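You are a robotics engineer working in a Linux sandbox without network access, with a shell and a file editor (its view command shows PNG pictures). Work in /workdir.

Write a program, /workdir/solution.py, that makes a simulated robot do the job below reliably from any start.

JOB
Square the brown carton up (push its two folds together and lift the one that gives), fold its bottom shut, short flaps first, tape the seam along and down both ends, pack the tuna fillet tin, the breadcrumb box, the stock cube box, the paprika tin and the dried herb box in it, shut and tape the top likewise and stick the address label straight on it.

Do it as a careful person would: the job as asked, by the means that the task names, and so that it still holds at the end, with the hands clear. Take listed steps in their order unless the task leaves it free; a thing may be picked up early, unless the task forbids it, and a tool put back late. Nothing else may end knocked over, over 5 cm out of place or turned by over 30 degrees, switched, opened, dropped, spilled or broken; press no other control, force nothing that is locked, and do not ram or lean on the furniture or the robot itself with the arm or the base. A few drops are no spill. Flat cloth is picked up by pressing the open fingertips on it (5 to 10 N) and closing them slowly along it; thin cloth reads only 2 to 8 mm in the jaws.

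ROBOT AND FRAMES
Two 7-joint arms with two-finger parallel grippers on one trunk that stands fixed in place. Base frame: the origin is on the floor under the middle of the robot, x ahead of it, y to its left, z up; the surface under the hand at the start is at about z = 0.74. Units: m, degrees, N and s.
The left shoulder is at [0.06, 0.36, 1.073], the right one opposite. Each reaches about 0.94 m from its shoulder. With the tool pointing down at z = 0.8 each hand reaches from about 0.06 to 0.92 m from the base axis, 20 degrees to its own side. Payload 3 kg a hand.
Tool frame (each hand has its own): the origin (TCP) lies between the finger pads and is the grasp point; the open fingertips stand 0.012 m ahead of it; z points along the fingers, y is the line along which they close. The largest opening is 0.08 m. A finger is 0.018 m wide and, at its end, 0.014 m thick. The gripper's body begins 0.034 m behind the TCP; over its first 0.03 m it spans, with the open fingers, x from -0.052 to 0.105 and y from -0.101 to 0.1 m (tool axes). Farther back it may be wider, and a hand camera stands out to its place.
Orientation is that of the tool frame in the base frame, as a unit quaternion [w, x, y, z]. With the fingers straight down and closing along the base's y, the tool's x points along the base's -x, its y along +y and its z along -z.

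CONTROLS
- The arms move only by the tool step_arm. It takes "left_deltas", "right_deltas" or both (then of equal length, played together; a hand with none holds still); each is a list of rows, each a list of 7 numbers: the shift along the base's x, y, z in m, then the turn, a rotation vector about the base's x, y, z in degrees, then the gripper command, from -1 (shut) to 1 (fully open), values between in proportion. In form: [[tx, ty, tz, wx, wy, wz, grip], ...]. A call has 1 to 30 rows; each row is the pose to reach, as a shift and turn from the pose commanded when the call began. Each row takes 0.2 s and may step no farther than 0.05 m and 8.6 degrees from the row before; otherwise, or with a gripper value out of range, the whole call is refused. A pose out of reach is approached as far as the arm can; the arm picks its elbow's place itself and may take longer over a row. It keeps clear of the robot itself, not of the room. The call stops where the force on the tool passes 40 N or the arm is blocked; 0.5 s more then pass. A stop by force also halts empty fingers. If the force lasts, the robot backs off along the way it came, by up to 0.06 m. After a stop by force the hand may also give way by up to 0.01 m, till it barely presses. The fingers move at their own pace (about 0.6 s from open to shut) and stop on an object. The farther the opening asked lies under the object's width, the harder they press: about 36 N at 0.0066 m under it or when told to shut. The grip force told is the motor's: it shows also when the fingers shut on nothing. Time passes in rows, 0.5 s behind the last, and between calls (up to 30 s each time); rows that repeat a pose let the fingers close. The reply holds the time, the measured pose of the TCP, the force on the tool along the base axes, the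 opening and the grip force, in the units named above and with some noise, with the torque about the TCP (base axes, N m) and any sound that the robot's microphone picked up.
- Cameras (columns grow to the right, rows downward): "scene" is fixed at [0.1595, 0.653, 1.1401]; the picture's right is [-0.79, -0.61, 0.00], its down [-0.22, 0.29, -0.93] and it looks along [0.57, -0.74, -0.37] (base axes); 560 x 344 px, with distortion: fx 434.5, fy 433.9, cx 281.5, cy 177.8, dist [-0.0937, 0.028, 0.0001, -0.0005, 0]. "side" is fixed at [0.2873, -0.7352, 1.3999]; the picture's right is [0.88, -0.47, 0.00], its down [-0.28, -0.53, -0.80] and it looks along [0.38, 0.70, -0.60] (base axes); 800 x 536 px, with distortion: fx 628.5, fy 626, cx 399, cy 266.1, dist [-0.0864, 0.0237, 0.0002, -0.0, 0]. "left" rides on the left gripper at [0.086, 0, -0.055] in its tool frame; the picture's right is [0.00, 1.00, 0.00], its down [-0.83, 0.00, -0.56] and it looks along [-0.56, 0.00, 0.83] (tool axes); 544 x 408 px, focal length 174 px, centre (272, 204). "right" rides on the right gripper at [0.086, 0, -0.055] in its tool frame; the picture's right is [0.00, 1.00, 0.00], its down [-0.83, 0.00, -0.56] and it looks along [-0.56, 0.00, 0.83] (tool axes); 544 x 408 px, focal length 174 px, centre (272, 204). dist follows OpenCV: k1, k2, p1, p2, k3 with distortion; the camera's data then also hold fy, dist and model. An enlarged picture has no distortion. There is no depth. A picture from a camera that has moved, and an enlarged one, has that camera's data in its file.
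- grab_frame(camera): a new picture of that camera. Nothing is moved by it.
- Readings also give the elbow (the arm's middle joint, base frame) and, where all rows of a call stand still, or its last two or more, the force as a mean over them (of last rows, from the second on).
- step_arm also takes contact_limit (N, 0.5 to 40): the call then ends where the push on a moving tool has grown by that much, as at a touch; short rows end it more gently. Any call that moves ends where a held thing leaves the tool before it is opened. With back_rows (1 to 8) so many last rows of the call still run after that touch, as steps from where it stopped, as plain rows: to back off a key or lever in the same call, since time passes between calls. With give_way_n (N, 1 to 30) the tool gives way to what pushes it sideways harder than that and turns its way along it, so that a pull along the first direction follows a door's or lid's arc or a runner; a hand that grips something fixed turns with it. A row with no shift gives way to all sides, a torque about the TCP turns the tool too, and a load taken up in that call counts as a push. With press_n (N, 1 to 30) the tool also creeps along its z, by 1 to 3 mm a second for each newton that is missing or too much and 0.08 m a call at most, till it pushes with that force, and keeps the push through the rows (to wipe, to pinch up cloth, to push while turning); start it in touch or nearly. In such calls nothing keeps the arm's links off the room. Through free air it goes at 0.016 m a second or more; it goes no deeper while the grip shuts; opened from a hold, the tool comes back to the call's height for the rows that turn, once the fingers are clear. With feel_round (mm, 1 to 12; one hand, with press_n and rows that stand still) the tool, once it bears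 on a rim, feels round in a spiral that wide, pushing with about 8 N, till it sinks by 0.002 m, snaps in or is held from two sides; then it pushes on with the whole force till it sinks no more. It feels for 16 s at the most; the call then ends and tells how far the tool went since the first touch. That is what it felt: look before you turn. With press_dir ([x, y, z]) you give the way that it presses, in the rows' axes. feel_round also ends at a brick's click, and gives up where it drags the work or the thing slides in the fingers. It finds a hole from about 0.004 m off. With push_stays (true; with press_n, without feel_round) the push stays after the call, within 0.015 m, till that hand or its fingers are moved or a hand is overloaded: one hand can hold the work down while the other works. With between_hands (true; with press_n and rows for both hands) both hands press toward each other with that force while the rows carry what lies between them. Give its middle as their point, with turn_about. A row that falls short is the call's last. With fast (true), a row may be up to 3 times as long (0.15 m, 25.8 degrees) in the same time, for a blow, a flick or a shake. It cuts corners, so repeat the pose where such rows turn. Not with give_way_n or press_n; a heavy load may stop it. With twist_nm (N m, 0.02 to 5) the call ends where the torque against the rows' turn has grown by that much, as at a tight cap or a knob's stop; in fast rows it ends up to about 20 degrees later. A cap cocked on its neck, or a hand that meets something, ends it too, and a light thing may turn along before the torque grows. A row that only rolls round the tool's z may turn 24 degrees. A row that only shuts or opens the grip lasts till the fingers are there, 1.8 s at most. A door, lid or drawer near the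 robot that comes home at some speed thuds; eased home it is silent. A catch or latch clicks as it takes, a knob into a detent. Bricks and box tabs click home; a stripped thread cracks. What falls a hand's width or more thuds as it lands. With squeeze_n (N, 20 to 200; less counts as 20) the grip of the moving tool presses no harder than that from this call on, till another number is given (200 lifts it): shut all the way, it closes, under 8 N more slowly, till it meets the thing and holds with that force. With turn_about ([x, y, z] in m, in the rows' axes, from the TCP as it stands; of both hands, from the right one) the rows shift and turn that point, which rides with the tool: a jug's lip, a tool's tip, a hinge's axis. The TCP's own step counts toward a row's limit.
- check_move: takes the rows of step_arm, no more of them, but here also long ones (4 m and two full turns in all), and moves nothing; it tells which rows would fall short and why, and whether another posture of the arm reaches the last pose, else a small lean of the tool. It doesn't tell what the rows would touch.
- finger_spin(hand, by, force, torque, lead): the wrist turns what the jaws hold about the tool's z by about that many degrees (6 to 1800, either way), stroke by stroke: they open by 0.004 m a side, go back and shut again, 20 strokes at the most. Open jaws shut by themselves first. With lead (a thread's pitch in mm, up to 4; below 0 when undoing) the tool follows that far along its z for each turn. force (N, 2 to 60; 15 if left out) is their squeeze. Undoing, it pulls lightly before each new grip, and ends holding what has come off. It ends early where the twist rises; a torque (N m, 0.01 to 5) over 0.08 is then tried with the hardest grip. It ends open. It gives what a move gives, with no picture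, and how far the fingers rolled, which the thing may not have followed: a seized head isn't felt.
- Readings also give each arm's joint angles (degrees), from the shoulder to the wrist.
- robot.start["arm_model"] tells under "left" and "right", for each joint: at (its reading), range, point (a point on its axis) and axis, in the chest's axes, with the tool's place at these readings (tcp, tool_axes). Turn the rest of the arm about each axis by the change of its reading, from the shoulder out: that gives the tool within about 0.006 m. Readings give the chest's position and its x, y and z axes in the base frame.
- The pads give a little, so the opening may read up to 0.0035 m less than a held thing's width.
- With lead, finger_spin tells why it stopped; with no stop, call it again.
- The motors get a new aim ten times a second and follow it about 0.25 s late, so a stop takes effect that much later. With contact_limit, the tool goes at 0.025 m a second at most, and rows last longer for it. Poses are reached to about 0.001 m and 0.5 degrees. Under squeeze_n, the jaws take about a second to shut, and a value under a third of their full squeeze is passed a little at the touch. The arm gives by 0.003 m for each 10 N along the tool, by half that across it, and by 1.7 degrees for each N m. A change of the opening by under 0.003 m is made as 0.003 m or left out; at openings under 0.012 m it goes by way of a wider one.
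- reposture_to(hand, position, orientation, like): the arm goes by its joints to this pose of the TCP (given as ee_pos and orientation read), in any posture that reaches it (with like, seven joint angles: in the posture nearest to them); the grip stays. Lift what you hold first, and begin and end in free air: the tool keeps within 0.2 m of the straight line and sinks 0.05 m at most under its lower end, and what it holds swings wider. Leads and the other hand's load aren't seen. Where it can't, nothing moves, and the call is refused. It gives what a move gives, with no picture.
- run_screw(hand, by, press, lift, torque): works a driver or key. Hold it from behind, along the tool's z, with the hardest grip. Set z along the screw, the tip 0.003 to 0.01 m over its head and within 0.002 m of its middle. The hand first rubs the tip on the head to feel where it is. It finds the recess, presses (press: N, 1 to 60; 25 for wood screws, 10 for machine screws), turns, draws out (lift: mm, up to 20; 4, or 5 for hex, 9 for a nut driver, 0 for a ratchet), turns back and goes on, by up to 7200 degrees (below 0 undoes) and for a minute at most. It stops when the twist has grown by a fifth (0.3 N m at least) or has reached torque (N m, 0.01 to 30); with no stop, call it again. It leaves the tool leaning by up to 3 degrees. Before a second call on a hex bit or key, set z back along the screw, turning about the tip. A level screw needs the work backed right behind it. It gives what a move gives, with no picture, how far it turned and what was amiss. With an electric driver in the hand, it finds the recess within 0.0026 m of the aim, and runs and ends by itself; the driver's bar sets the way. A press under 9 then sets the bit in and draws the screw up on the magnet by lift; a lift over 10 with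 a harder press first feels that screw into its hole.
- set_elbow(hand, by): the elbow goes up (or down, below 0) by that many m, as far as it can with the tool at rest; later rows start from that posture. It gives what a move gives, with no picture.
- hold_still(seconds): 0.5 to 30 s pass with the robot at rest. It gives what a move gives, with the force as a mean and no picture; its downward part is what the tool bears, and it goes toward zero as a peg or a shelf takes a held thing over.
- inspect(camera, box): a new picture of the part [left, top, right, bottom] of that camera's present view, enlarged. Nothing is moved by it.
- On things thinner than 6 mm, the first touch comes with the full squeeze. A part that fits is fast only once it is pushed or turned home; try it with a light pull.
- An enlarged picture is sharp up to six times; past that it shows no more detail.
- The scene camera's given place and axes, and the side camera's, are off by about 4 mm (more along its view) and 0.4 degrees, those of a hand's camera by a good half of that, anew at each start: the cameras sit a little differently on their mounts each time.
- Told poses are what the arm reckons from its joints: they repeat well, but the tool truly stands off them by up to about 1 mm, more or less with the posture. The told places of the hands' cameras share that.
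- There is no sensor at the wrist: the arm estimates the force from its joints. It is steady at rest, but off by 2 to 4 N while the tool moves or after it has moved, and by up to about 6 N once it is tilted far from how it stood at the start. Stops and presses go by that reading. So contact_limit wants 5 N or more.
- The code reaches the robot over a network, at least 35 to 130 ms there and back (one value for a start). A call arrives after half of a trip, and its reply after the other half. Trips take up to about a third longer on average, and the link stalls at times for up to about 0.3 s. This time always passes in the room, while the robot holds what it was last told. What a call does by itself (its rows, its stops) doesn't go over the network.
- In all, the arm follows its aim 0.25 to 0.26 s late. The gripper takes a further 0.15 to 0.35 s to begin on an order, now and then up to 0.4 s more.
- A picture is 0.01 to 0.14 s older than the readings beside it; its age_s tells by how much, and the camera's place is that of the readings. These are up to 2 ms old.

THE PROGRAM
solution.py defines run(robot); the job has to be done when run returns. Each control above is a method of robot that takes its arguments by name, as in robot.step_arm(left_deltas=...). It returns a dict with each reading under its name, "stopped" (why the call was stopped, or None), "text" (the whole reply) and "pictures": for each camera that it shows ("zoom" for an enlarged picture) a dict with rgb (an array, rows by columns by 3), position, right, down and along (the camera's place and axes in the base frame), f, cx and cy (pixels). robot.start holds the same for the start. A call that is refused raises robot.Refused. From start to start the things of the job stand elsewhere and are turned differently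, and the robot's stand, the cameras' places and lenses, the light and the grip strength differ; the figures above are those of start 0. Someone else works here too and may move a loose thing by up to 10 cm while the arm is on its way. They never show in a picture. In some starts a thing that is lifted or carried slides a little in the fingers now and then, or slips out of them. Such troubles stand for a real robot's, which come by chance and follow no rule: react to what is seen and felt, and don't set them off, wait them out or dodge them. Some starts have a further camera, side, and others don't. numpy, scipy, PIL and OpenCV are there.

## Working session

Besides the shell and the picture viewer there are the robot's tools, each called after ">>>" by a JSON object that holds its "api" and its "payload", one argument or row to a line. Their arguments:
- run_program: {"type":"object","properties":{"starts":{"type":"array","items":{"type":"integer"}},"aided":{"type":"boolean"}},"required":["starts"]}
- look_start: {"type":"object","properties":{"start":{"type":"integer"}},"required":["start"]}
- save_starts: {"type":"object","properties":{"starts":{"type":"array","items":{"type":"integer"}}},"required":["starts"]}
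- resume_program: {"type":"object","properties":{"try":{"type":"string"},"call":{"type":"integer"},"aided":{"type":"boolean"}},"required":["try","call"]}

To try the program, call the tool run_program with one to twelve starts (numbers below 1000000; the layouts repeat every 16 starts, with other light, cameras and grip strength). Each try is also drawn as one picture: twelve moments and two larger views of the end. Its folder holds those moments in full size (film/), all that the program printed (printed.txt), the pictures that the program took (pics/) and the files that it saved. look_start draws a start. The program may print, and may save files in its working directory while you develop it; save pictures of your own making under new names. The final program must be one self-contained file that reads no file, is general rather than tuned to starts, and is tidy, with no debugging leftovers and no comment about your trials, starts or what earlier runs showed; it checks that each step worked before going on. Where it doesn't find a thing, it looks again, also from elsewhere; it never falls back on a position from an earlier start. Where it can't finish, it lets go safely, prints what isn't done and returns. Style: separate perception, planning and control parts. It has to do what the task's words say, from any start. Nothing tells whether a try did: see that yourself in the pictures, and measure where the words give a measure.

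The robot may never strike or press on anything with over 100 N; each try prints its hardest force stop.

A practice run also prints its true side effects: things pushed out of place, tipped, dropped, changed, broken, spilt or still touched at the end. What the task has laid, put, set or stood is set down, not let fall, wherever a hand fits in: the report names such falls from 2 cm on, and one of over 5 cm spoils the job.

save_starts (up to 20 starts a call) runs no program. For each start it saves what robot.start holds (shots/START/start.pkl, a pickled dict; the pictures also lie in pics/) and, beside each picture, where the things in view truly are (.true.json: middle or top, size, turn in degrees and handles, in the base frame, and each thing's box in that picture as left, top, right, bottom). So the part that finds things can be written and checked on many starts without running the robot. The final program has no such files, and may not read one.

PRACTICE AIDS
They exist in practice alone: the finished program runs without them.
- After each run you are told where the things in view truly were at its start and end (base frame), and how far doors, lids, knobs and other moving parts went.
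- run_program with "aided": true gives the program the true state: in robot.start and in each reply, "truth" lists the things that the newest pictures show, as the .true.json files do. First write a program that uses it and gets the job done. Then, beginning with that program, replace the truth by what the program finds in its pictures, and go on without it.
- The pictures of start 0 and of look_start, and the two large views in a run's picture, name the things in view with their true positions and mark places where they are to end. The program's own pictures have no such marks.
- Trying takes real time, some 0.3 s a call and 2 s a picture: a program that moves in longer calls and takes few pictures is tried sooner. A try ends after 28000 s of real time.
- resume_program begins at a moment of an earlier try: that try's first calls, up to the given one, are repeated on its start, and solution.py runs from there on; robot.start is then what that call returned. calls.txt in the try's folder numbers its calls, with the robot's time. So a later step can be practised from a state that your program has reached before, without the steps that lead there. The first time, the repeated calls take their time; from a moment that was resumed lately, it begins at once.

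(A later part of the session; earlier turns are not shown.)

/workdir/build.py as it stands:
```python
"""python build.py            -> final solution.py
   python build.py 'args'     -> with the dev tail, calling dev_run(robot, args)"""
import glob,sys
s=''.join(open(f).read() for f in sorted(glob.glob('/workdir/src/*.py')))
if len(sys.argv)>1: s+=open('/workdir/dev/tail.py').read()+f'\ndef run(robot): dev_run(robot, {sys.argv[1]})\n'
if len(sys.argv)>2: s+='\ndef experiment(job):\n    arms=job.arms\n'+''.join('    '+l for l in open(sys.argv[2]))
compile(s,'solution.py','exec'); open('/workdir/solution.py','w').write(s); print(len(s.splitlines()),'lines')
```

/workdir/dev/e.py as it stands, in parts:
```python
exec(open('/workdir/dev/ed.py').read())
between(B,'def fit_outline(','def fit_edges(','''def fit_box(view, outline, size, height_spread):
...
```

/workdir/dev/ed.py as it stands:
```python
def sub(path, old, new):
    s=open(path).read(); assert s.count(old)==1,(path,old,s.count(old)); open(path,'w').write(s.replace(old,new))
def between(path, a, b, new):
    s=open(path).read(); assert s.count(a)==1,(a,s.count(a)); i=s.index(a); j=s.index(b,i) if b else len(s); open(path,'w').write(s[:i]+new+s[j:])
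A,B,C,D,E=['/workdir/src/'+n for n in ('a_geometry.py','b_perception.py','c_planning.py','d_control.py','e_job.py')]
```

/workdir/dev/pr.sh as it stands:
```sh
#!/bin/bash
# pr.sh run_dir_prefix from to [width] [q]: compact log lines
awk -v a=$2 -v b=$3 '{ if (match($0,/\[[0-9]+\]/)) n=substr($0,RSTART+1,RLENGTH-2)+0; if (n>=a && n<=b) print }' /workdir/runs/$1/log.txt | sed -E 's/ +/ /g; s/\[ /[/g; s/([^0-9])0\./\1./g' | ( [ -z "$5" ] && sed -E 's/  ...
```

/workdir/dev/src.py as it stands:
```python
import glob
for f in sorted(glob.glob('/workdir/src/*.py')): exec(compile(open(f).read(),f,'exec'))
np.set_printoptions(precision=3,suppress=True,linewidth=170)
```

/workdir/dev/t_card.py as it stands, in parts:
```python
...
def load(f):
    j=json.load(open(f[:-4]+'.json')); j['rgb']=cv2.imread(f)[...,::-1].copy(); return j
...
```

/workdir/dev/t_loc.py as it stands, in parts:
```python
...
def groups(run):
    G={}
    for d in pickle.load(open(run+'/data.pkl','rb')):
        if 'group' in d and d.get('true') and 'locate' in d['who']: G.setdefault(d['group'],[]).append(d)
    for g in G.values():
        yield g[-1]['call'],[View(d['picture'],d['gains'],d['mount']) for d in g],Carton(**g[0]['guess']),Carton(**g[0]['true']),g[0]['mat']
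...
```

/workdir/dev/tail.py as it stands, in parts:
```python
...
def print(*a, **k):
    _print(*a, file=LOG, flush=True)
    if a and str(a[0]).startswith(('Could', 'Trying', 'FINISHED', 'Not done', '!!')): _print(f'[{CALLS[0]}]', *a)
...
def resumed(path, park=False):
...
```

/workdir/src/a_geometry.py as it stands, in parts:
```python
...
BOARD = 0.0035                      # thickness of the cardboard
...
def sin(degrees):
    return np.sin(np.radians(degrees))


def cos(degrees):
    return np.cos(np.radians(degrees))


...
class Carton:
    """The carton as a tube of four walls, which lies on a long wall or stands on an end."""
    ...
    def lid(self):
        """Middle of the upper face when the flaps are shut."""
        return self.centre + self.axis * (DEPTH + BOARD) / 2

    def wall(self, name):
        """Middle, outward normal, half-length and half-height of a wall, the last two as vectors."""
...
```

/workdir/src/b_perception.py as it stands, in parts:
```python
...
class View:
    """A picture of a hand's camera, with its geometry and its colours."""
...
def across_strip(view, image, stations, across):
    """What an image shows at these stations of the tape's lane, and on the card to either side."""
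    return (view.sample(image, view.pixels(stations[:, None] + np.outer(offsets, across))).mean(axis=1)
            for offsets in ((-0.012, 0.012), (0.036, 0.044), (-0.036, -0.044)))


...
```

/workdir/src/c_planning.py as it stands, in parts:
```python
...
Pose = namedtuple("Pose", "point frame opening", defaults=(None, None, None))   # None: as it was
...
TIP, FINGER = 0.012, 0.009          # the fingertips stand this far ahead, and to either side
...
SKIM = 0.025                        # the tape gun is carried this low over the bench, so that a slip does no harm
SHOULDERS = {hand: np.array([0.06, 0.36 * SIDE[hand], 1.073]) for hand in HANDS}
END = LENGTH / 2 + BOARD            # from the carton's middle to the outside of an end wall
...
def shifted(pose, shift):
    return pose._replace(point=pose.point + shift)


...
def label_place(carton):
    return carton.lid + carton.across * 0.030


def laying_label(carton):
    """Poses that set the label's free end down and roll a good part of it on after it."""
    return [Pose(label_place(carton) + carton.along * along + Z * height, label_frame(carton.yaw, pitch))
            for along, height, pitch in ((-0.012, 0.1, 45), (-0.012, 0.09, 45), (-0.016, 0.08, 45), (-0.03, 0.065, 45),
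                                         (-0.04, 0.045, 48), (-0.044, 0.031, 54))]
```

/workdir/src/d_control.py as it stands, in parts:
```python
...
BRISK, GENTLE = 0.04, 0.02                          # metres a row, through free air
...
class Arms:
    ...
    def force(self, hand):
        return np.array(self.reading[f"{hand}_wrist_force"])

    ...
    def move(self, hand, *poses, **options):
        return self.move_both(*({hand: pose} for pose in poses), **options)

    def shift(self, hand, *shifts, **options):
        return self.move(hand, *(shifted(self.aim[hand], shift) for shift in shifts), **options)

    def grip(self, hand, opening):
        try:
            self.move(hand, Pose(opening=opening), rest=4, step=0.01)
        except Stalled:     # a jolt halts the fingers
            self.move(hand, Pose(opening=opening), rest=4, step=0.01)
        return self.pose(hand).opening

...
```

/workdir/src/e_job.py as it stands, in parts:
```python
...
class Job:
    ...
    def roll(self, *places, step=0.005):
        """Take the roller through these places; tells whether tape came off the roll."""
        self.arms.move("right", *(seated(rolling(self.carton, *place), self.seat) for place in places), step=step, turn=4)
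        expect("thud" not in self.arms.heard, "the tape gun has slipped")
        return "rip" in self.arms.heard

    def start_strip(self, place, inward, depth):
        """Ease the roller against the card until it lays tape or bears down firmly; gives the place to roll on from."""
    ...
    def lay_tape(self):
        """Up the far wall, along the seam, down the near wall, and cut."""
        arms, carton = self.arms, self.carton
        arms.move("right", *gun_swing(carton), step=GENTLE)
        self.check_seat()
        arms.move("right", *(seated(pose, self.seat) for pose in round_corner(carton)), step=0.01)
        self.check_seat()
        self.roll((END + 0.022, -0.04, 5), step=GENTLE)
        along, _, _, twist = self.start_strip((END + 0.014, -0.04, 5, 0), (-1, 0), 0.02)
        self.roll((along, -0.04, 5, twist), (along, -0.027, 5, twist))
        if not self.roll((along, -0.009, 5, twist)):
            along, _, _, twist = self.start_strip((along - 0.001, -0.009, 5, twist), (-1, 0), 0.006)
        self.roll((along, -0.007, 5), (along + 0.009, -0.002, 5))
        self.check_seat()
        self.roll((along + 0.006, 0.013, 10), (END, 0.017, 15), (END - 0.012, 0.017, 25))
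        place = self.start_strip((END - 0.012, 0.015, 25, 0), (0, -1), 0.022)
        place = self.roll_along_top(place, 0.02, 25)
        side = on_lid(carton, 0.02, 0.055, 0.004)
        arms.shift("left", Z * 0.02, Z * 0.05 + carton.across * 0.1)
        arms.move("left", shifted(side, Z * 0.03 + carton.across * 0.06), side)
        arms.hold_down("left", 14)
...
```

```bash
cd /workdir; dev/pr.sh 104_start156 10 140 120
```

```text
 [10] take_gun R p[.731 -.691 .816] F[-1 -2 0] o50 g0 
 [11] take_gun R p[.731 -.691 .77 ] F[0 0 -1] o50 g0 
 [12] take_gun R p[.731 -.691 .77 ] F[0 0 -2] o22 g20 
 [13] take_gun R p[.73 -.691 .795] F[0 -1 -6] o22 g20 
 [14] lay_tape R p[.61 -.539 .947] F[-1 -1 -5] o22 g20 
 [15] lay_tape R p[.634 -.503 .956] F[-2 -3 -5] o22 g20 
 find_seat [16] [10.383 -.004 .005]
 [17] lay_tape R p[.8 -.338 1.052] F[-1 -1 -6] o22 g20 
 find_seat [18] [10.586 -.004 .006]
 [19] roll R p[.791 -.337 1.053] F[-2 -2 -6] o22 g20 
 [20] roll R p[.784 -.338 1.053] F[-1 -3 -5] o22 g20 
 [21] roll R p[.782 -.338 1.053] F[-1 -3 -6] o22 g20 
 [22] roll R p[.78 -.337 1.054] F[-2 -2 -4] o22 g20 
 [23] roll R p[.778 -.338 1.054] F[-1 -2 -5] o22 g20 
 [24] roll R p[.777 -.338 1.053] F[0 -2 -5] o22 g20 
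 [25] roll R p[.775 -.338 1.053] F[2 -2 -5] o22 g20 
 [26] roll R p[.773 -.338 1.053] F[3 -1 -5] o22 g20 
 [27] roll R p[.771 -.338 1.054] F[3 -2 -6] o22 g20 
 [28] roll R p[.769 -.338 1.053] F[3 -2 -4] o22 g19 
 [29] roll R p[.767 -.338 1.053] F[3 -1 -6] o23 g20 
 [30] roll R p[.767 -.338 1.053] F[1 -3 -3] o24 g19 heard: rip 
 [31] roll R p[.767 -.338 1.066] F[3 -2 -6] o25 g20 
 [32] roll R p[.768 -.338 1.084] F[2 -2 -6] o25 g20 heard: rip 
 [33] roll R p[.775 -.338 1.091] F[-2 -2 -4] o22 g20 
 find_seat [34] [10.161 -.004 .01 ]
 [35] roll R p[.691 -.338 1.11 ] F[-2 -2 -7] o22 g20 
 [36] roll R p[.692 -.338 1.108] F[-1 -1 -7] o22 g20 
 [37] roll R p[.691 -.338 1.107] F[-2 -2 -6] o22 g20 
 [38] roll R p[.692 -.338 1.104] F[-1 -1 -4] o22 g20 
 [39] roll R p[.692 -.338 1.102] F[-1 -2 -4] o22 g20 
 [40] roll R p[.691 -.338 1.1 ] F[-1 -1 -5] o22 g20 
 [41] roll R p[.692 -.338 1.099] F[-1 -1 -5] o22 g20 
 [42] roll R p[.691 -.338 1.098] F[-1 -2 -1] o22 g20 heard: rip 
 [43] roll R p[.68 -.339 1.097] F[0 -1 1] o22 g20 heard: rip 
 [44] roll R p[.668 -.338 1.097] F[0 -2 2] o22 g20 
 [45] roll R p[.657 -.339 1.097] F[-1 -2 2] o22 g20 heard: rip 
 [46] roll R p[.645 -.339 1.097] F[-1 -2 5] o22 g20 
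 [47] roll R p[.634 -.339 1.097] F[0 -1 2] o22 g20 heard: rip 
 [48] roll R p[.622 -.339 1.097] F[-2 -1 2] o22 g20 heard: rip 
 [49] roll R p[.61 -.339 1.097] F[-2 -1 3] o22 g20 
 [50] lay_tape L p[.567 -.231 .968] F[1 -2 -2] o60 g0 
 [51] lay_tape L p[.659 -.278 .925] F[1 2 6] o60 g0 
 [52] lay_tape L p[.658 -.279 .925] F[2 0 14] o60 g0 
 [53] roll R p[.582 -.339 1.092] F[-1 -1 1] o22 g20 heard: rip 
 [54] roll R p[.555 -.34 1.086] F[-2 -1 3] o22 g20 heard: rip 
 [55] roll R p[.528 -.34 1.078] F[-1 -2 -1] o22 g20 
 [56] roll R p[.502 -.34 1.069] F[-2 -3 -1] o22 g20 heard: rip 
 [57] roll R p[.477 -.34 1.06 ] F[-2 -2 0] o22 g20 heard: rip 
 [58] roll R p[.465 -.34 1.06 ] F[-3 -3 0] o22 g20 
 [59] roll R p[.454 -.34 1.059] F[0 -3 0] o22 g20 heard: rip 
 [60] roll R p[.442 -.34 1.06 ] F[-1 -2 -1] o22 g20 heard: rip 
 [61] roll R p[.43 -.341 1.06 ] F[-1 -2 1] o22 g20 
 [62] roll R p[.419 -.341 1.059] F[0 -2 1] o22 g20 heard: rip 
 [63] roll R p[.407 -.34 1.06 ] F[-2 -3 1] o22 g20 
 [64] roll R p[.374 -.342 1.038] F[-1 -2 -5] o22 g20 
 [65] roll R p[.383 -.341 1.038] F[-3 -2 -6] o22 g20 
 [66] roll R p[.385 -.341 1.038] F[-3 -2 -6] o22 g20 
 [67] roll R p[.386 -.341 1.039] F[-2 -2 -6] o22 g20 
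 [68] roll R p[.388 -.341 1.038] F[-3 -2 -6] o22 g20 
 [69] roll R p[.391 -.341 1.039] F[-2 -2 -5] o22 g20 
 [70] roll R p[.393 -.341 1.038] F[-3 0 -7] o22 g19 
 [71] roll R p[.394 -.341 1.039] F[-3 0 -6] o22 g20 
 [72] roll R p[.396 -.341 1.039] F[-5 -2 -5] o22 g20 
 [73] roll R p[.398 -.341 1.038] F[-5 -2 -5] o22 g20 
 [74] roll R p[.4 -.341 1.038] F[-7 -2 -4] o22 g20 
 [75] roll R p[.399 -.341 1.038] F[-5 -2 -5] o24 g20 
 [76] roll R p[.399 -.341 1.038] F[-6 -2 -4] o24 g20 heard: rip 
 [77] roll R p[.399 -.341 1.013] F[-5 0 -4] o26 g19 heard: rip 
 [78] roll R p[.409 -.341 1.021] F[-3 -2 -5] o26 g20 
 [79] roll R p[.42 -.341 1.028] F[-5 -2 -5] o26 g20 heard: snap 
 [80] roll R p[.386 -.341 1.029] F[-2 -2 -4] o24 g20 
 [81] withdraw_gun R p[.376 -.505 1.04 ] F[-3 -1 -5] o24 g20 
 find_seat [82] [6.729 -.009 . ]
 [83] skim R p[.633 -.494 1.04 ] F[-2 -2 -6] o22 g20 
 find_seat [84] [9.541 -.005 .011]
 [85] skim R p[.634 -.498 .965] F[-2 -2 -5] o22 g20 
 find_seat [86] [9.934 -.005 .014]
 [87] skim R p[.596 -.569 .791] F[0 -2 -2] o22 g20 
 find_seat [88] None
 [89] skim R p[.731 -.69 .795] F[-1 0 -4] o22 g20 
 [90] put_gun_down R p[.731 -.691 .77 ] F[0 0 3] o22 g20 
 [91] put_gun_down R p[.731 -.692 .77 ] F[1 0 -1] o50 g0 
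 [92] put_gun_down R p[.73 -.691 1.05 ] F[0 -1 -2] o50 g0 
 [93] L p[.656 -.161 1.034] F[3 -3 -2] o60 g0 
 [94] search R p[.659 -.659 1.049] F[1 -1 -1] o80 g0 
 find_gun [95] Gun(hub=array([.799, -.639, .79 ]), yaw=np.float64(21.19200498567568))
 [96] locate L p[.637 -.169 1.111] F[1 -1 0] o80 g0 R p[.636 -.51 1.11 ] F[2 -2 0] o80 g0 
 [100] locate L p[.637 -.069 1.11 ] F[1 -1 -2] o80 g0 
 LOCATE [100] seen (.6369,-.3400) yaw .9 skew 88.9 flaps [90 80 90 81] s.77 | true None
 seam_is_taped [100] True
 [101] looks_taped R p[.523 -.339 .999] F[0 -1 -1] o80 g0 
 end_is_taped [102] True
 [103] looks_taped R p[.721 -.341 1.059] F[-1 0 0] o80 g0 
 [104] looks_taped R p[.75 -.34 .999] F[-1 -2 -1] o80 g0 
 end_is_taped [105] True
 [106] looks_taped R p[.64 -.619 1.08 ] F[1 -2 -1] o80 g0 
!! taped True
```

```bash
cd /workdir; cat > dev/t_tabs.py <<'EOF'
import pickle,sys,cv2,numpy as np
ims=[]
for run in sys.argv[1:]:
    D=pickle.load(open(f'/workdir/runs/{run}/data.pkl','rb'))
    row=[cv2.putText(cv2.resize(d['picture']['rgb'],(340,255)),f"{run} {d['call']}",(3,14),0,0.45,(255,255,0)) for d in D if d['who'][-1]=='looks_taped'][:4]
    row+=[np.zeros_like(row[0])]*(4-len(row)); ims.append(np.hstack(row))
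cv2.imwrite('/workdir/v/a.png',np.vstack(ims)[...,::-1])
EOF
python dev/t_tabs.py 104_start156 097_start150; sed -n '/^def seam_is_taped/,/^def lies_in/p' src/b_perception.py
```

```text
def seam_is_taped(views, carton):
    stations, taped = carton.lid + np.outer(np.linspace(-0.1, 0.1, 21), carton.along), []
    for view in views:
        lane, *sides = across_strip(view, view.tone, stations, carton.across)
        taped.append(np.min([np.linalg.norm(lane - side, axis=1) for side in sides], axis=0) > 0.15)
    return np.any(taped, axis=0).mean() > 0.9


def end_is_taped(view, carton, name):
    middle, outward, _, _ = carton.wall(name)
    lane, *sides = across_strip(view, view.warm, middle + outward * BOARD / 2 + np.outer((0.032, 0.015), Z), carton.slant)
    return np.all(lane - np.max(sides, axis=0) > 0.06)


def lies_in(view, carton, name):
```

View /workdir/v/a.png

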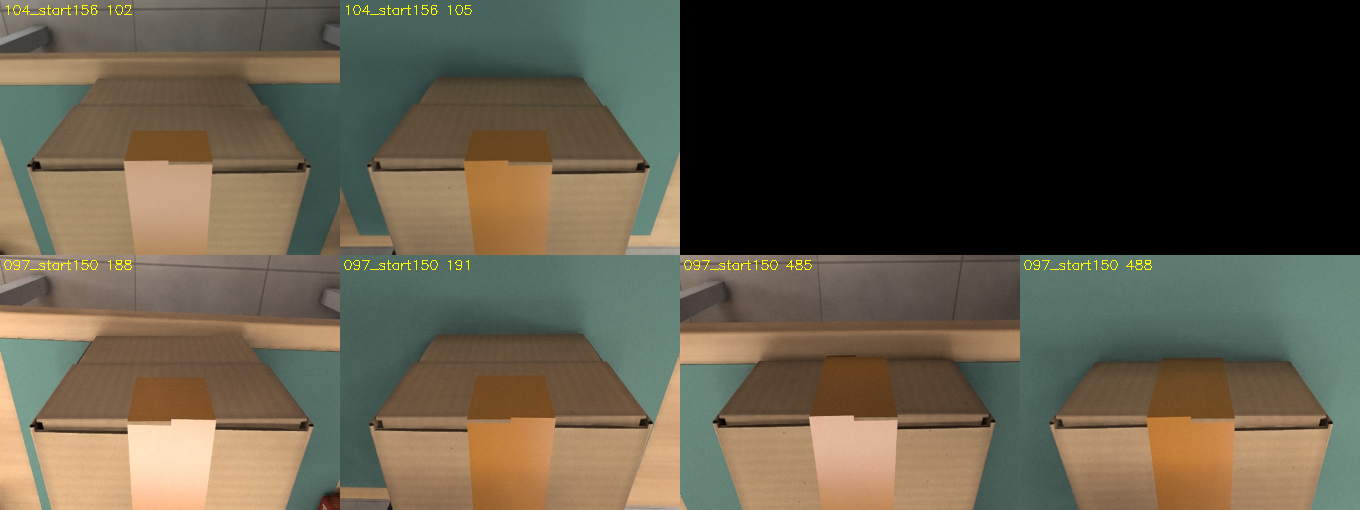

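```bash
cd /workdir/dev; cat > t_tabs2.py <<'EOF'
from src import *
import pickle,glob,re,sys
from multiprocessing import Pool
def one(run):
    try: D=pickle.load(open(run+'/data.pkl','rb'))
    except Exception: return run+' -'
    L=open(run+'/log.txt').read(); out=[]
    loc=[(int(m[1]),[float(x) for x in m.groups()[1:]]) for m in re.finditer(r'LOCATE \[(\d+)\] seen \(([-\d.]+),([-\d.]+)\) yaw ([-\d.]+) skew ([-\d.]+)',L)]
    for d in D:
        if d['who'][-1]!='looks_taped': continue
        c=[v for n,v in loc if n<d['call']][-1]
        carton=Carton(*c,on_flaps=d['pose'][0][2]>0.96,flaps=(90,)*4); name='near' if d['pose'][0][0]<carton.x else 'far'
        v=View(d['picture'],d['gains'],d['mount'])
        middle,outward,_,_=carton.wall(name); hs=np.arange(0.036,-0.042,-0.001)
        lane,*sides=across_strip(v,v.warm,middle+outward*BOARD/2+np.outer(hs,Z),carton.slant)
        on=lane-np.max(sides,axis=0)>0.05
        k=np.argmin(on) if not on.all() else len(on)-1
        out.append(f"{name}:{(carton.lid[2]-middle[2]-hs[k])*1000:.0f}")
    return run.split('/')[-1]+' '+' '.join(out)
runs=sum([sorted(glob.glob(f'/workdir/runs/{p}*')) for p in sys.argv[1:]],[])
with Pool(6) as p: print('\n'.join(p.map(one,runs)))
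EOF
time python t_tabs2.py 088 094 097 104
```

```text
088_start124 near:61 far:37 near:88 far:88
088_start125 near:61 far:43 near:88 far:88
088_start126 near:60 far:39 near:88 far:88
088_start127 near:62 far:60 near:88 far:88
088_start128 near:61 far:62 near:88 far:88
088_start129 near:60 far:63 near:88 far:88
088_start130 near:58 far:36 near:88 far:88
088_start131 near:61 far:61 near:88 far:88
088_start132 near:61 far:64 near:88 far:88
088_start133 near:63 far:60 near:88 far:88
088_start134 near:63 far:40 near:88 far:88
088_start135 near:63 far:62 near:88 far:88
094_start136 
094_start137 near:61 far:38 near:88 far:88
094_start138 near:61 far:64 near:88 far:88
094_start139 near:61 far:40 near:88 far:88
094_start140 near:60 far:38 near:88 far:88
094_start141 near:61 far:61 near:88 far:88
094_start142 near:61 far:60 near:88 far:88
094_start143 near:61 far:43 near:88 far:88
094_start144 near:62 far:41 near:88 far:88
094_start145 near:61 far:62 near:88 far:88
094_start146 near:61 far:63
094_start147 near:61 far:39 near:88 far:88
097_start148 near:60 far:41 near:88 far:88
097_start149 near:62 far:40 near:88 far:88
097_start150 near:61 far:62 near:88 far:88
/workdir/runs/097_start151 -
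097_start152 near:62 far:64
097_start153 near:61 far:62 near:88 far:88
097_start154 near:62 far:39 near:88 far:88
097_start155 near:61 far:39 near:88 far:88
097_start156 
097_start157 near:61 far:62 near:88 far:88
097_start158 near:62 far:42 near:88 far:88
097_start159 near:65 far:39 near:88 far:88
104_start156 near:41 far:40
real	0m3.125s
user	0m2.778s
sys	0m2.473s
```

```bash
cd /workdir; python - <<'EOF'
exec(open('/workdir/dev/ed.py').read())
sub(E,'''        self.roll((END + 0.022, -0.04, 5), step=GENTLE)
        along, _, _, twist = self.start_strip((END + 0.014, -0.04, 5, 0), (-1, 0), 0.02)
        self.roll((along, -0.04, 5, twist), (along, -0.027, 5, twist))
        if not self.roll((along, -0.009, 5, twist)):
            along, _, _, twist = self.start_strip((along - 0.001, -0.009, 5, twist), (-1, 0), 0.006)
''','''        self.roll((END + 0.022, -TAB, 5), step=GENTLE)
        along, _, _, twist = self.start_strip((END + 0.014, -TAB, 5, 0), (-1, 0), 0.02)
        for height in (-0.028, -0.009):
            if not self.roll((along, height, 5, twist)):
                along, _, _, twist = self.start_strip((along - 0.001, height, 5, twist), (-1, 0), 0.004)
''')
s=open(E).read(); print(s.count('-0.043')); open(E,'w').write(s.replace('-0.043','-TAB'))
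sub(C,'SHOULDERS = {','TAB = 0.048                         # the roller goes this far down the end walls\nSHOULDERS = {')
EOF
cat > /tmp/exp.py <<'EOF'
spy=arms.robot
resumed('/workdir/runs/097_start149/state14.pkl')(job)
carton=job.carton; path=laying_label(carton)
def T(tag): print('!!',tag,f'{spy.took:.0f} s t={arms.reading["t"]}'); return spy.took
def pics():
    r=spy.grab_frame(camera='left')
    print('!!',[{k:v for k,v in t.items() if k not in('box',)} for t in r.get('truth',[]) if 'label' in t['name']])
arms.move("left", *path, step=0.005, turn=3, rest=3); T('path')
arms.grip("left", 0.012); T('open')
arms.shift("left", -carton.along * 0.03, step=0.003); slow=T('back')>25
pics()
if not slow:
    arms.shift("left", Z*0.008-carton.along*0.01, step=0.02); slow=T('back2')>15
if slow:
    f=arms.aim['left'].frame
    for along in (-0.04,0,0.04):
        dab=Pose(label_place(carton)+carton.along*along+Z*(TIP*sin(54)+0.016*cos(54)),f,0.012)
        arms.move('left',shifted(dab,Z*0.02),shifted(dab,-Z*0.002),step=0.045); T(f'dab {along} F {arms.force("left")}')
        arms.move('left',shifted(dab,Z*0.02),step=0.03); s=T('up')
        pics()
        if s<15: break
EOF
python build.py 'first=99' /tmp/exp.py
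```

```text
5
2216 lines
```

>>> {"api": "resume_program", "payload": {
  "try": "097_start149",
  "call": 478,
  "aided": true
}}

```text
start 149: the program ran to its end; ended at 998 s after 7 calls; force stops 0; side effects: none; picture: runs/105_start149/film.png
truly, at the start (base frame, m): brown carton middle [0.621, -0.209, 0.744], turned -83.0 degrees; tuna fillet tin middle [0.585, 0.136, 0.753], turned -82.0 degrees; brown carton inside top [0.582, -0.214, 0.82], turned -83.0 degrees; breadcrumb box middle [0.678, 0.098, 0.756], turned -71.0 degrees; stock cube box middle [0.554, 0.001, 0.752], turned 50.0 degrees; paprika tin middle [0.643, -0.012, 0.755], turned 77.0 degrees; dried herb box middle [0.71, -0.005, 0.753], turned -88.0 degrees; address label middle [0.796, 0.097, 0.815], turned -109.0 degrees; brown carton back bottom flap middle [0.557, -0.368, 0.753], turned to 0.0 degrees (shut 90.0, open 0.0); brown carton right bottom flap middle [0.566, -0.403, 0.746], turned to -0.0 degrees (shut 90.0, open 0.0); brown carton back wall middle [0.64, -0.357, 0.753], turned to 178.0 degrees (shut 90.0, open 0.0); brown carton right wall middle [0.645, -0.392, 0.746], turned to 2.0 degrees (shut 90.0, open 0.0); slim hot pepper tuna can middle [0.605, 0.263, 0.768], turned -65.0 degrees; slim sweet corn tuna can middle [0.688, 0.263, 0.768], turned -65.0 degrees; brown carton front bottom flap middle [0.538, -0.22, 0.744], turned to 0.0 degrees (shut 90.0, open 0.0); brown carton back top flap middle [0.723, -0.346, 0.753], turned to 0.0 degrees (shut 90.0, open 0.0)
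truly, at the end (base frame, m): brown carton middle [0.639, -0.214, 0.789], turned 1.0 degrees; tuna fillet tin middle [0.692, -0.288, 0.763], turned 2.0 degrees; brown carton inside top [0.641, -0.291, 0.75], turned 1.0 degrees; breadcrumb box middle [0.584, -0.291, 0.765], turned -178.0 degrees; stock cube box middle [0.64, -0.341, 0.757], turned 0.0 degrees; paprika tin middle [0.643, -0.299, 0.794], turned 92.0 degrees; dried herb box middle [0.638, -0.239, 0.758], turned -179.0 degrees; address label middle [0.638, -0.261, 0.837], turned -89.0 degrees; brown carton front top flap middle [0.64, -0.252, 0.835], turned to 90.2 degrees (shut 90.0, open 0.0); brown carton left top flap middle [0.565, -0.294, 0.831], turned to 89.9 degrees (shut 90.0, open 0.0); brown carton back top flap middle [0.637, -0.329, 0.835], turned to 90.0 degrees (shut 90.0, open 0.0); brown carton left wall middle [0.527, -0.293, 0.789], turned to 91.5 degrees (shut 90.0, open 0.0); brown carton left bottom flap middle [0.565, -0.294, 0.747], turned to 89.7 degrees (shut 90.0, open 0.0); brown carton front bottom flap middle [0.64, -0.252, 0.744], turned to 90.0 degrees (shut 90.0, open 0.0); brown carton back wall middle [0.638, -0.368, 0.789], turned to 88.5 degrees (shut 90.0, open 0.0); brown carton back bottom flap middle [0.637, -0.329, 0.744], turned to 90.0 degrees (shut 90.0, open 0.0)
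truly, parts that move: brown carton back bottom flap turns from 90 (shut) to 0 (open) degrees: 0 at the start, -87.7 to 90.3 on the way, 90 at the end; brown carton right bottom flap turns from 90 (shut) to 0 (open) degrees: -0 at the start, -0 to 120.6 on the way, 89.7 at the end; brown carton back wall turns from 90 (shut) to 0 (open) degrees: 178 at the start, 45 to 178 on the way, 88.5 at the end; brown carton right wall turns from 90 (shut) to 0 (open) degrees: 2 at the start, 2 to 135 on the way, 91.5 at the end; brown carton front bottom flap turns from 90 (shut) to 0 (open) degrees: 0 at the start, -88.8 to 90.3 on the way, 90 at the end; brown carton back top flap turns from 90 (shut) to 0 (open) degrees: 0 at the start, -164.6 to 90.3 on the way, 90 at the end; brown carton left wall turns from 90 (shut) to 0 (open) degrees: 2 at the start, 2 to 91.6 on the way, 91.5 at the end; brown carton left top flap turns from 90 (shut) to 0 (open) degrees: 0 at the start, 0 to 119.3 on the way, 89.9 at the end
[1] !! path 11 s t=991.9
[2] !! open 4 s t=993.8
[3] !! back 26 s t=996.4
[4] !! [{'name': 'address label', 'centre': [0.638, -0.26, 0.837], 'size': [0.076, 0.114, 0.0], 'yaw': -89.0, 'tilt': 0, 'foot_top_z': [0.837, 0.837]}]
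[5] !! dab -0.04 F [0.9 2.7 7.4] 1 s t=997.4
[6] !! up 1 s t=998.2
[7] !! [{'name': 'address label', 'centre': [0.638, -0.261, 0.837], 'size': [0.076, 0.114, 0.0], 'yaw': -89.0, 'tilt': 0, 'foot_top_z': [0.837, 0.837]}]
```

```bash
cd /workdir; cat > /tmp/exp.py <<'EOF'
spy=arms.robot
resumed('/workdir/runs/097_start149/state14.pkl')(job)
carton=job.carton; path=laying_label(carton)
def T(tag): print('!!',tag,f'{spy.took:.0f} s t={arms.reading["t"]}'); return spy.took
arms.move("left", *path, step=0.005, turn=3, rest=3); T('path')
arms.grip("left", 0.012); T('open')
for k in range(3): arms.shift("left", -carton.along * 0.01, step=0.0034); s=T('back')
if s>15:
    f=arms.aim['left'].frame
    dab=Pose(label_place(carton)+carton.along*-0.04+Z*(TIP*sin(54)+0.016*cos(54)),f,0.012)
    arms.move('left',shifted(dab,Z*0.015),shifted(dab,-Z*0.002),step=0.045); T(f'dab F {arms.force("left")}')
    arms.move('left',shifted(dab,Z*0.02),step=0.03); s=T('up')
EOF
python build.py 'first=99' /tmp/exp.py
```

```text
2207 lines
```

>>> {"api": "resume_program", "payload": {
  "try": "097_start149",
  "call": 478,
  "aided": false
}}

```text
start 149: the program ran to its end; ended at 997 s after 5 calls; force stops 0; side effects: none; picture: runs/106_start149/film.png
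truly, at the start (base frame, m): brown carton middle [0.621, -0.209, 0.744], turned -83.0 degrees; tuna fillet tin middle [0.585, 0.136, 0.753], turned -82.0 degrees; brown carton inside top [0.582, -0.214, 0.82], turned -83.0 degrees; breadcrumb box middle [0.678, 0.098, 0.756], turned -71.0 degrees; stock cube box middle [0.554, 0.001, 0.752], turned 50.0 degrees; paprika tin middle [0.643, -0.012, 0.755], turned 77.0 degrees; dried herb box middle [0.71, -0.005, 0.753], turned -88.0 degrees; address label middle [0.796, 0.097, 0.815], turned -109.0 degrees; brown carton back bottom flap middle [0.557, -0.368, 0.753], turned to 0.0 degrees (shut 90.0, open 0.0); brown carton right bottom flap middle [0.566, -0.403, 0.746], turned to -0.0 degrees (shut 90.0, open 0.0); brown carton back wall middle [0.64, -0.357, 0.753], turned to 178.0 degrees (shut 90.0, open 0.0); brown carton right wall middle [0.645, -0.392, 0.746], turned to 2.0 degrees (shut 90.0, open 0.0); slim hot pepper tuna can middle [0.605, 0.263, 0.768], turned -65.0 degrees; slim sweet corn tuna can middle [0.688, 0.263, 0.768], turned -65.0 degrees; brown carton front bottom flap middle [0.538, -0.22, 0.744], turned to 0.0 degrees (shut 90.0, open 0.0); brown carton back top flap middle [0.723, -0.346, 0.753], turned to 0.0 degrees (shut 90.0, open 0.0)
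truly, at the end (base frame, m): brown carton middle [0.637, -0.213, 0.789], turned 1.0 degrees; address label middle [0.637, -0.26, 0.837], turned -89.0 degrees; brown carton left top flap middle [0.564, -0.293, 0.831], turned to 89.9 degrees (shut 90.0, open 0.0); brown carton front top flap middle [0.638, -0.251, 0.835], turned to 90.2 degrees (shut 90.0, open 0.0); brown carton left wall middle [0.525, -0.293, 0.789], turned to 91.5 degrees (shut 90.0, open 0.0); brown carton back top flap middle [0.636, -0.328, 0.835], turned to 90.0 degrees (shut 90.0, open 0.0); brown carton back wall middle [0.637, -0.367, 0.789], turned to 88.5 degrees (shut 90.0, open 0.0); brown carton back bottom flap middle [0.636, -0.328, 0.744], turned to 90.0 degrees (shut 90.0, open 0.0); red tape gun middle [0.692, -0.613, 0.769], turned 11.0 degrees; red plug middle [0.575, -0.775, 0.746], turned -90.0 degrees; video lamp middle [0.815, -0.835, 0.842], turned -90.0 degrees; red lead middle [0.678, -0.845, 0.743]; label feeder middle [0.82, 0.088, 0.777], turned -109.0 degrees
truly, parts that move: brown carton back bottom flap turns from 90 (shut) to 0 (open) degrees: 0 at the start, 0 to 90 on the way, 90 at the end; brown carton right bottom flap turns from 90 (shut) to 0 (open) degrees: -0 at the start, -0 to -0 on the way, -0 at the end; brown carton back wall turns from 90 (shut) to 0 (open) degrees: 178 at the start, 88.5 to 178 on the way, 88.5 at the end; brown carton right wall turns from 90 (shut) to 0 (open) degrees: 2 at the start, 2 to 2 on the way, 2 at the end; brown carton front bottom flap turns from 90 (shut) to 0 (open) degrees: 0 at the start, 0 to 0 on the way, 0 at the end; brown carton back top flap turns from 90 (shut) to 0 (open) degrees: 0 at the start, 0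 to 90.1 on the way, 90 at the end; brown carton front top flap turns from 90 (shut) to 0 (open) degrees: 90.3 at the start, 90.2 to 90.3 on the way, 90.2 at the end; brown carton left top flap turns from 90 (shut) to 0 (open) degrees: 90 at the start, 89.9 to 90 on the way, 89.9 at the end
[1] !! path 10 s t=991.9
[2] !! open 3 s t=993.8
[3] !! back 2 s t=994.9
[4] !! back 23 s t=996.1
[5] !! back 1 s t=997.2
```

```bash
cd /workdir; cat > /tmp/exp.py <<'EOF'
spy=arms.robot
resumed('/workdir/runs/097_start149/state14.pkl')(job)
carton=job.carton
d=np.random.default_rng().uniform(-1,1,3)*[0.002,0.002,0.001]
path=[shifted(p,d) for p in laying_label(carton)]; out=[]
def T(tag): out.append(f'{tag} {spy.took:.0f}'); return spy.took
arms.move("left", *path, step=0.005, turn=3, rest=3); T('path')
arms.grip("left", 0.012); T('open')
for k in range(3): arms.shift("left", -carton.along * 0.01, step=0.0034); s=T('back')
if s>15:
    f=arms.aim['left'].frame
    dab=Pose(label_place(carton)+carton.along*-0.04+Z*(TIP*sin(54)+0.016*cos(54)),f,0.012)
    arms.move('left',shifted(dab,Z*0.015),shifted(dab,-Z*0.002),step=0.045); T(f'dab F {arms.force("left")}')
    arms.move('left',shifted(dab,Z*0.02),step=0.03); s=T('up')
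print('!!',d*1000,out)
EOF
python build.py 'first=99' /tmp/exp.py
```

```text
2210 lines
```

>>> {"api": "resume_program", "payload": {
  "try": "097_start149",
  "call": 478,
  "aided": false
}}

```text
start 149: the program ran to its end; ended at 998 s after 6 calls; force stops 0; side effects: none; picture: runs/107_start149/film.png
truly, at the start (base frame, m): brown carton middle [0.621, -0.209, 0.744], turned -83.0 degrees; tuna fillet tin middle [0.585, 0.136, 0.753], turned -82.0 degrees; brown carton inside top [0.582, -0.214, 0.82], turned -83.0 degrees; breadcrumb box middle [0.678, 0.098, 0.756], turned -71.0 degrees; stock cube box middle [0.554, 0.001, 0.752], turned 50.0 degrees; paprika tin middle [0.643, -0.012, 0.755], turned 77.0 degrees; dried herb box middle [0.71, -0.005, 0.753], turned -88.0 degrees; address label middle [0.796, 0.097, 0.815], turned -109.0 degrees; brown carton back bottom flap middle [0.557, -0.368, 0.753], turned to 0.0 degrees (shut 90.0, open 0.0); brown carton right bottom flap middle [0.566, -0.403, 0.746], turned to -0.0 degrees (shut 90.0, open 0.0); brown carton back wall middle [0.64, -0.357, 0.753], turned to 178.0 degrees (shut 90.0, open 0.0); brown carton right wall middle [0.645, -0.392, 0.746], turned to 2.0 degrees (shut 90.0, open 0.0); slim hot pepper tuna can middle [0.605, 0.263, 0.768], turned -65.0 degrees; slim sweet corn tuna can middle [0.688, 0.263, 0.768], turned -65.0 degrees; brown carton front bottom flap middle [0.538, -0.22, 0.744], turned to 0.0 degrees (shut 90.0, open 0.0); brown carton back top flap middle [0.723, -0.346, 0.753], turned to 0.0 degrees (shut 90.0, open 0.0)
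truly, at the end (base frame, m): brown carton middle [0.635, -0.213, 0.789], turned 2.0 degrees; address label middle [0.639, -0.26, 0.837], turned -88.0 degrees; brown carton left top flap middle [0.562, -0.293, 0.831], turned to 89.9 degrees (shut 90.0, open 0.0); brown carton front top flap middle [0.636, -0.251, 0.835], turned to 90.2 degrees (shut 90.0, open 0.0); brown carton left wall middle [0.523, -0.293, 0.789], turned to 91.5 degrees (shut 90.0, open 0.0); brown carton back top flap middle [0.634, -0.328, 0.835], turned to 90.0 degrees (shut 90.0, open 0.0); brown carton back wall middle [0.635, -0.366, 0.789], turned to 88.5 degrees (shut 90.0, open 0.0); brown carton back bottom flap middle [0.634, -0.328, 0.744], turned to 90.0 degrees (shut 90.0, open 0.0); red tape gun middle [0.692, -0.613, 0.769], turned 11.0 degrees; red plug middle [0.575, -0.775, 0.746], turned -90.0 degrees; video lamp middle [0.815, -0.835, 0.842], turned -90.0 degrees; red lead middle [0.678, -0.845, 0.743]; label feeder middle [0.82, 0.088, 0.777], turned -109.0 degrees
truly, parts that move: brown carton back bottom flap turns from 90 (shut) to 0 (open) degrees: 0 at the start, 0 to 90 on the way, 90 at the end; brown carton right bottom flap turns from 90 (shut) to 0 (open) degrees: -0 at the start, -0 to -0 on the way, -0 at the end; brown carton back wall turns from 90 (shut) to 0 (open) degrees: 178 at the start, 88.5 to 178 on the way, 88.5 at the end; brown carton right wall turns from 90 (shut) to 0 (open) degrees: 2 at the start, 2 to 2 on the way, 2 at the end; brown carton front bottom flap turns from 90 (shut) to 0 (open) degrees: 0 at the start, 0 to 0 on the way, 0 at the end; brown carton back top flap turns from 90 (shut) to 0 (open) degrees: 0 at the start, 0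 to 90.1 on the way, 90 at the end; brown carton front top flap turns from 90 (shut) to 0 (open) degrees: 90.3 at the start, 90.2 to 90.3 on the way, 90.2 at the end; brown carton left top flap turns from 90 (shut) to 0 (open) degrees: 90 at the start, 89.9 to 90 on the way, 89.9 at the end
[6] !! [ 0.385 -0.097 -0.698] ['path 2', 'open 4', 'back 2', 'back 2', 'back 1']
```

>>> {"api": "resume_program", "payload": {
  "try": "097_start149",
  "call": 478,
  "aided": false
}}

```text
start 149: the program ran to its end; ended at 998 s after 6 calls; force stops 0; side effects: none; picture: runs/108_start149/film.png
truly, at the start (base frame, m): brown carton middle [0.621, -0.209, 0.744], turned -83.0 degrees; tuna fillet tin middle [0.585, 0.136, 0.753], turned -82.0 degrees; brown carton inside top [0.582, -0.214, 0.82], turned -83.0 degrees; breadcrumb box middle [0.678, 0.098, 0.756], turned -71.0 degrees; stock cube box middle [0.554, 0.001, 0.752], turned 50.0 degrees; paprika tin middle [0.643, -0.012, 0.755], turned 77.0 degrees; dried herb box middle [0.71, -0.005, 0.753], turned -88.0 degrees; address label middle [0.796, 0.097, 0.815], turned -109.0 degrees; brown carton back bottom flap middle [0.557, -0.368, 0.753], turned to 0.0 degrees (shut 90.0, open 0.0); brown carton right bottom flap middle [0.566, -0.403, 0.746], turned to -0.0 degrees (shut 90.0, open 0.0); brown carton back wall middle [0.64, -0.357, 0.753], turned to 178.0 degrees (shut 90.0, open 0.0); brown carton right wall middle [0.645, -0.392, 0.746], turned to 2.0 degrees (shut 90.0, open 0.0); slim hot pepper tuna can middle [0.605, 0.263, 0.768], turned -65.0 degrees; slim sweet corn tuna can middle [0.688, 0.263, 0.768], turned -65.0 degrees; brown carton front bottom flap middle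 [0.538, -0.22, 0.744], turned to 0.0 degrees (shut 90.0, open 0.0); brown carton back top flap middle [0.723, -0.346, 0.753], turned to 0.0 degrees (shut 90.0, open 0.0)
truly, at the end (base frame, m): brown carton middle [0.635, -0.213, 0.789], turned 2.0 degrees; address label middle [0.64, -0.261, 0.837], turned -88.0 degrees; brown carton left top flap middle [0.562, -0.293, 0.831], turned to 89.9 degrees (shut 90.0, open 0.0); brown carton front top flap middle [0.636, -0.251, 0.835], turned to 90.2 degrees (shut 90.0, open 0.0); brown carton left wall middle [0.523, -0.293, 0.789], turned to 91.5 degrees (shut 90.0, open 0.0); brown carton back top flap middle [0.634, -0.328, 0.835], turned to 90.0 degrees (shut 90.0, open 0.0); brown carton back wall middle [0.636, -0.367, 0.789], turned to 88.5 degrees (shut 90.0, open 0.0); brown carton back bottom flap middle [0.634, -0.328, 0.744], turned to 90.0 degrees (shut 90.0, open 0.0); red tape gun middle [0.692, -0.613, 0.769], turned 11.0 degrees; red plug middle [0.575, -0.775, 0.746], turned -90.0 degrees; video lamp middle [0.815, -0.835, 0.842], turned -90.0 degrees; red lead middle [0.678, -0.845, 0.743]; label feeder middle [0.82, 0.088, 0.777], turned -109.0 degrees
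truly, parts that move: brown carton back bottom flap turns from 90 (shut) to 0 (open) degrees: 0 at the start, 0 to 90 on the way, 90 at the end; brown carton right bottom flap turns from 90 (shut) to 0 (open) degrees: -0 at the start, -0 to -0 on the way, -0 at the end; brown carton back wall turns from 90 (shut) to 0 (open) degrees: 178 at the start, 88.5 to 178 on the way, 88.5 at the end; brown carton right wall turns from 90 (shut) to 0 (open) degrees: 2 at the start, 2 to 2 on the way, 2 at the end; brown carton front bottom flap turns from 90 (shut) to 0 (open) degrees: 0 at the start, 0 to 0 on the way, 0 at the end; brown carton back top flap turns from 90 (shut) to 0 (open) degrees: 0 at the start, 0 to 90.1 on the way, 90 at the end; brown carton front top flap turns from 90 (shut) to 0 (open) degrees: 90.3 at the start, 90.2 to 90.3 on the way, 90.2 at the end; brown carton left top flap turns from 90 (shut) to 0 (open) degrees: 90 at the start, 89.9 to 90 on the way, 89.9 at the end
[6] !! [ 1.148 -1.796 -0.715] ['path 2', 'open 3', 'back 2', 'back 1', 'back 1']
```

>>> {"api": "resume_program", "payload": {
  "try": "097_start149",
  "call": 478,
  "aided": false
}}

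```text
start 149: the program ran to its end; ended at 998 s after 6 calls; force stops 0; side effects: none; picture: runs/109_start149/film.png
truly, at the start (base frame, m): brown carton middle [0.621, -0.209, 0.744], turned -83.0 degrees; tuna fillet tin middle [0.585, 0.136, 0.753], turned -82.0 degrees; brown carton inside top [0.582, -0.214, 0.82], turned -83.0 degrees; breadcrumb box middle [0.678, 0.098, 0.756], turned -71.0 degrees; stock cube box middle [0.554, 0.001, 0.752], turned 50.0 degrees; paprika tin middle [0.643, -0.012, 0.755], turned 77.0 degrees; dried herb box middle [0.71, -0.005, 0.753], turned -88.0 degrees; address label middle [0.796, 0.097, 0.815], turned -109.0 degrees; brown carton back bottom flap middle [0.557, -0.368, 0.753], turned to 0.0 degrees (shut 90.0, open 0.0); brown carton right bottom flap middle [0.566, -0.403, 0.746], turned to -0.0 degrees (shut 90.0, open 0.0); brown carton back wall middle [0.64, -0.357, 0.753], turned to 178.0 degrees (shut 90.0, open 0.0); brown carton right wall middle [0.645, -0.392, 0.746], turned to 2.0 degrees (shut 90.0, open 0.0); slim hot pepper tuna can middle [0.605, 0.263, 0.768], turned -65.0 degrees; slim sweet corn tuna can middle [0.688, 0.263, 0.768], turned -65.0 degrees; brown carton front bottom flap middle [0.538, -0.22, 0.744], turned to 0.0 degrees (shut 90.0, open 0.0); brown carton back top flap middle [0.723, -0.346, 0.753], turned to 0.0 degrees (shut 90.0, open 0.0)
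truly, at the end (base frame, m): brown carton middle [0.638, -0.213, 0.789], turned 2.0 degrees; address label middle [0.64, -0.26, 0.837], turned -89.0 degrees; brown carton left top flap middle [0.564, -0.293, 0.831], turned to 89.9 degrees (shut 90.0, open 0.0); brown carton front top flap middle [0.639, -0.251, 0.835], turned to 90.2 degrees (shut 90.0, open 0.0); brown carton left wall middle [0.526, -0.293, 0.789], turned to 91.5 degrees (shut 90.0, open 0.0); brown carton back top flap middle [0.637, -0.329, 0.835], turned to 90.0 degrees (shut 90.0, open 0.0); brown carton back wall middle [0.638, -0.367, 0.789], turned to 88.5 degrees (shut 90.0, open 0.0); brown carton back bottom flap middle [0.637, -0.329, 0.744], turned to 90.0 degrees (shut 90.0, open 0.0); red tape gun middle [0.692, -0.613, 0.769], turned 11.0 degrees; red plug middle [0.575, -0.775, 0.746], turned -90.0 degrees; video lamp middle [0.815, -0.835, 0.842], turned -90.0 degrees; red lead middle [0.678, -0.845, 0.743]; label feeder middle [0.82, 0.088, 0.777], turned -109.0 degrees
truly, parts that move: brown carton back bottom flap turns from 90 (shut) to 0 (open) degrees: 0 at the start, 0 to 90 on the way, 90 at the end; brown carton right bottom flap turns from 90 (shut) to 0 (open) degrees: -0 at the start, -0 to -0 on the way, -0 at the end; brown carton back wall turns from 90 (shut) to 0 (open) degrees: 178 at the start, 88.5 to 178 on the way, 88.5 at the end; brown carton right wall turns from 90 (shut) to 0 (open) degrees: 2 at the start, 2 to 2 on the way, 2 at the end; brown carton front bottom flap turns from 90 (shut) to 0 (open) degrees: 0 at the start, 0 to 0 on the way, 0 at the end; brown carton back top flap turns from 90 (shut) to 0 (open) degrees: 0 at the start, 0 to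 90.1 on the way, 90 at the end; brown carton front top flap turns from 90 (shut) to 0 (open) degrees: 90.3 at the start, 90.2 to 90.3 on the way, 90.2 at the end; brown carton left top flap turns from 90 (shut) to 0 (open) degrees: 90 at the start, 89.9 to 90 on the way, 89.9 at the end
[6] !! [1.986 0.128 0.35 ] ['path 1', 'open 4', 'back 2', 'back 2', 'back 1']
```

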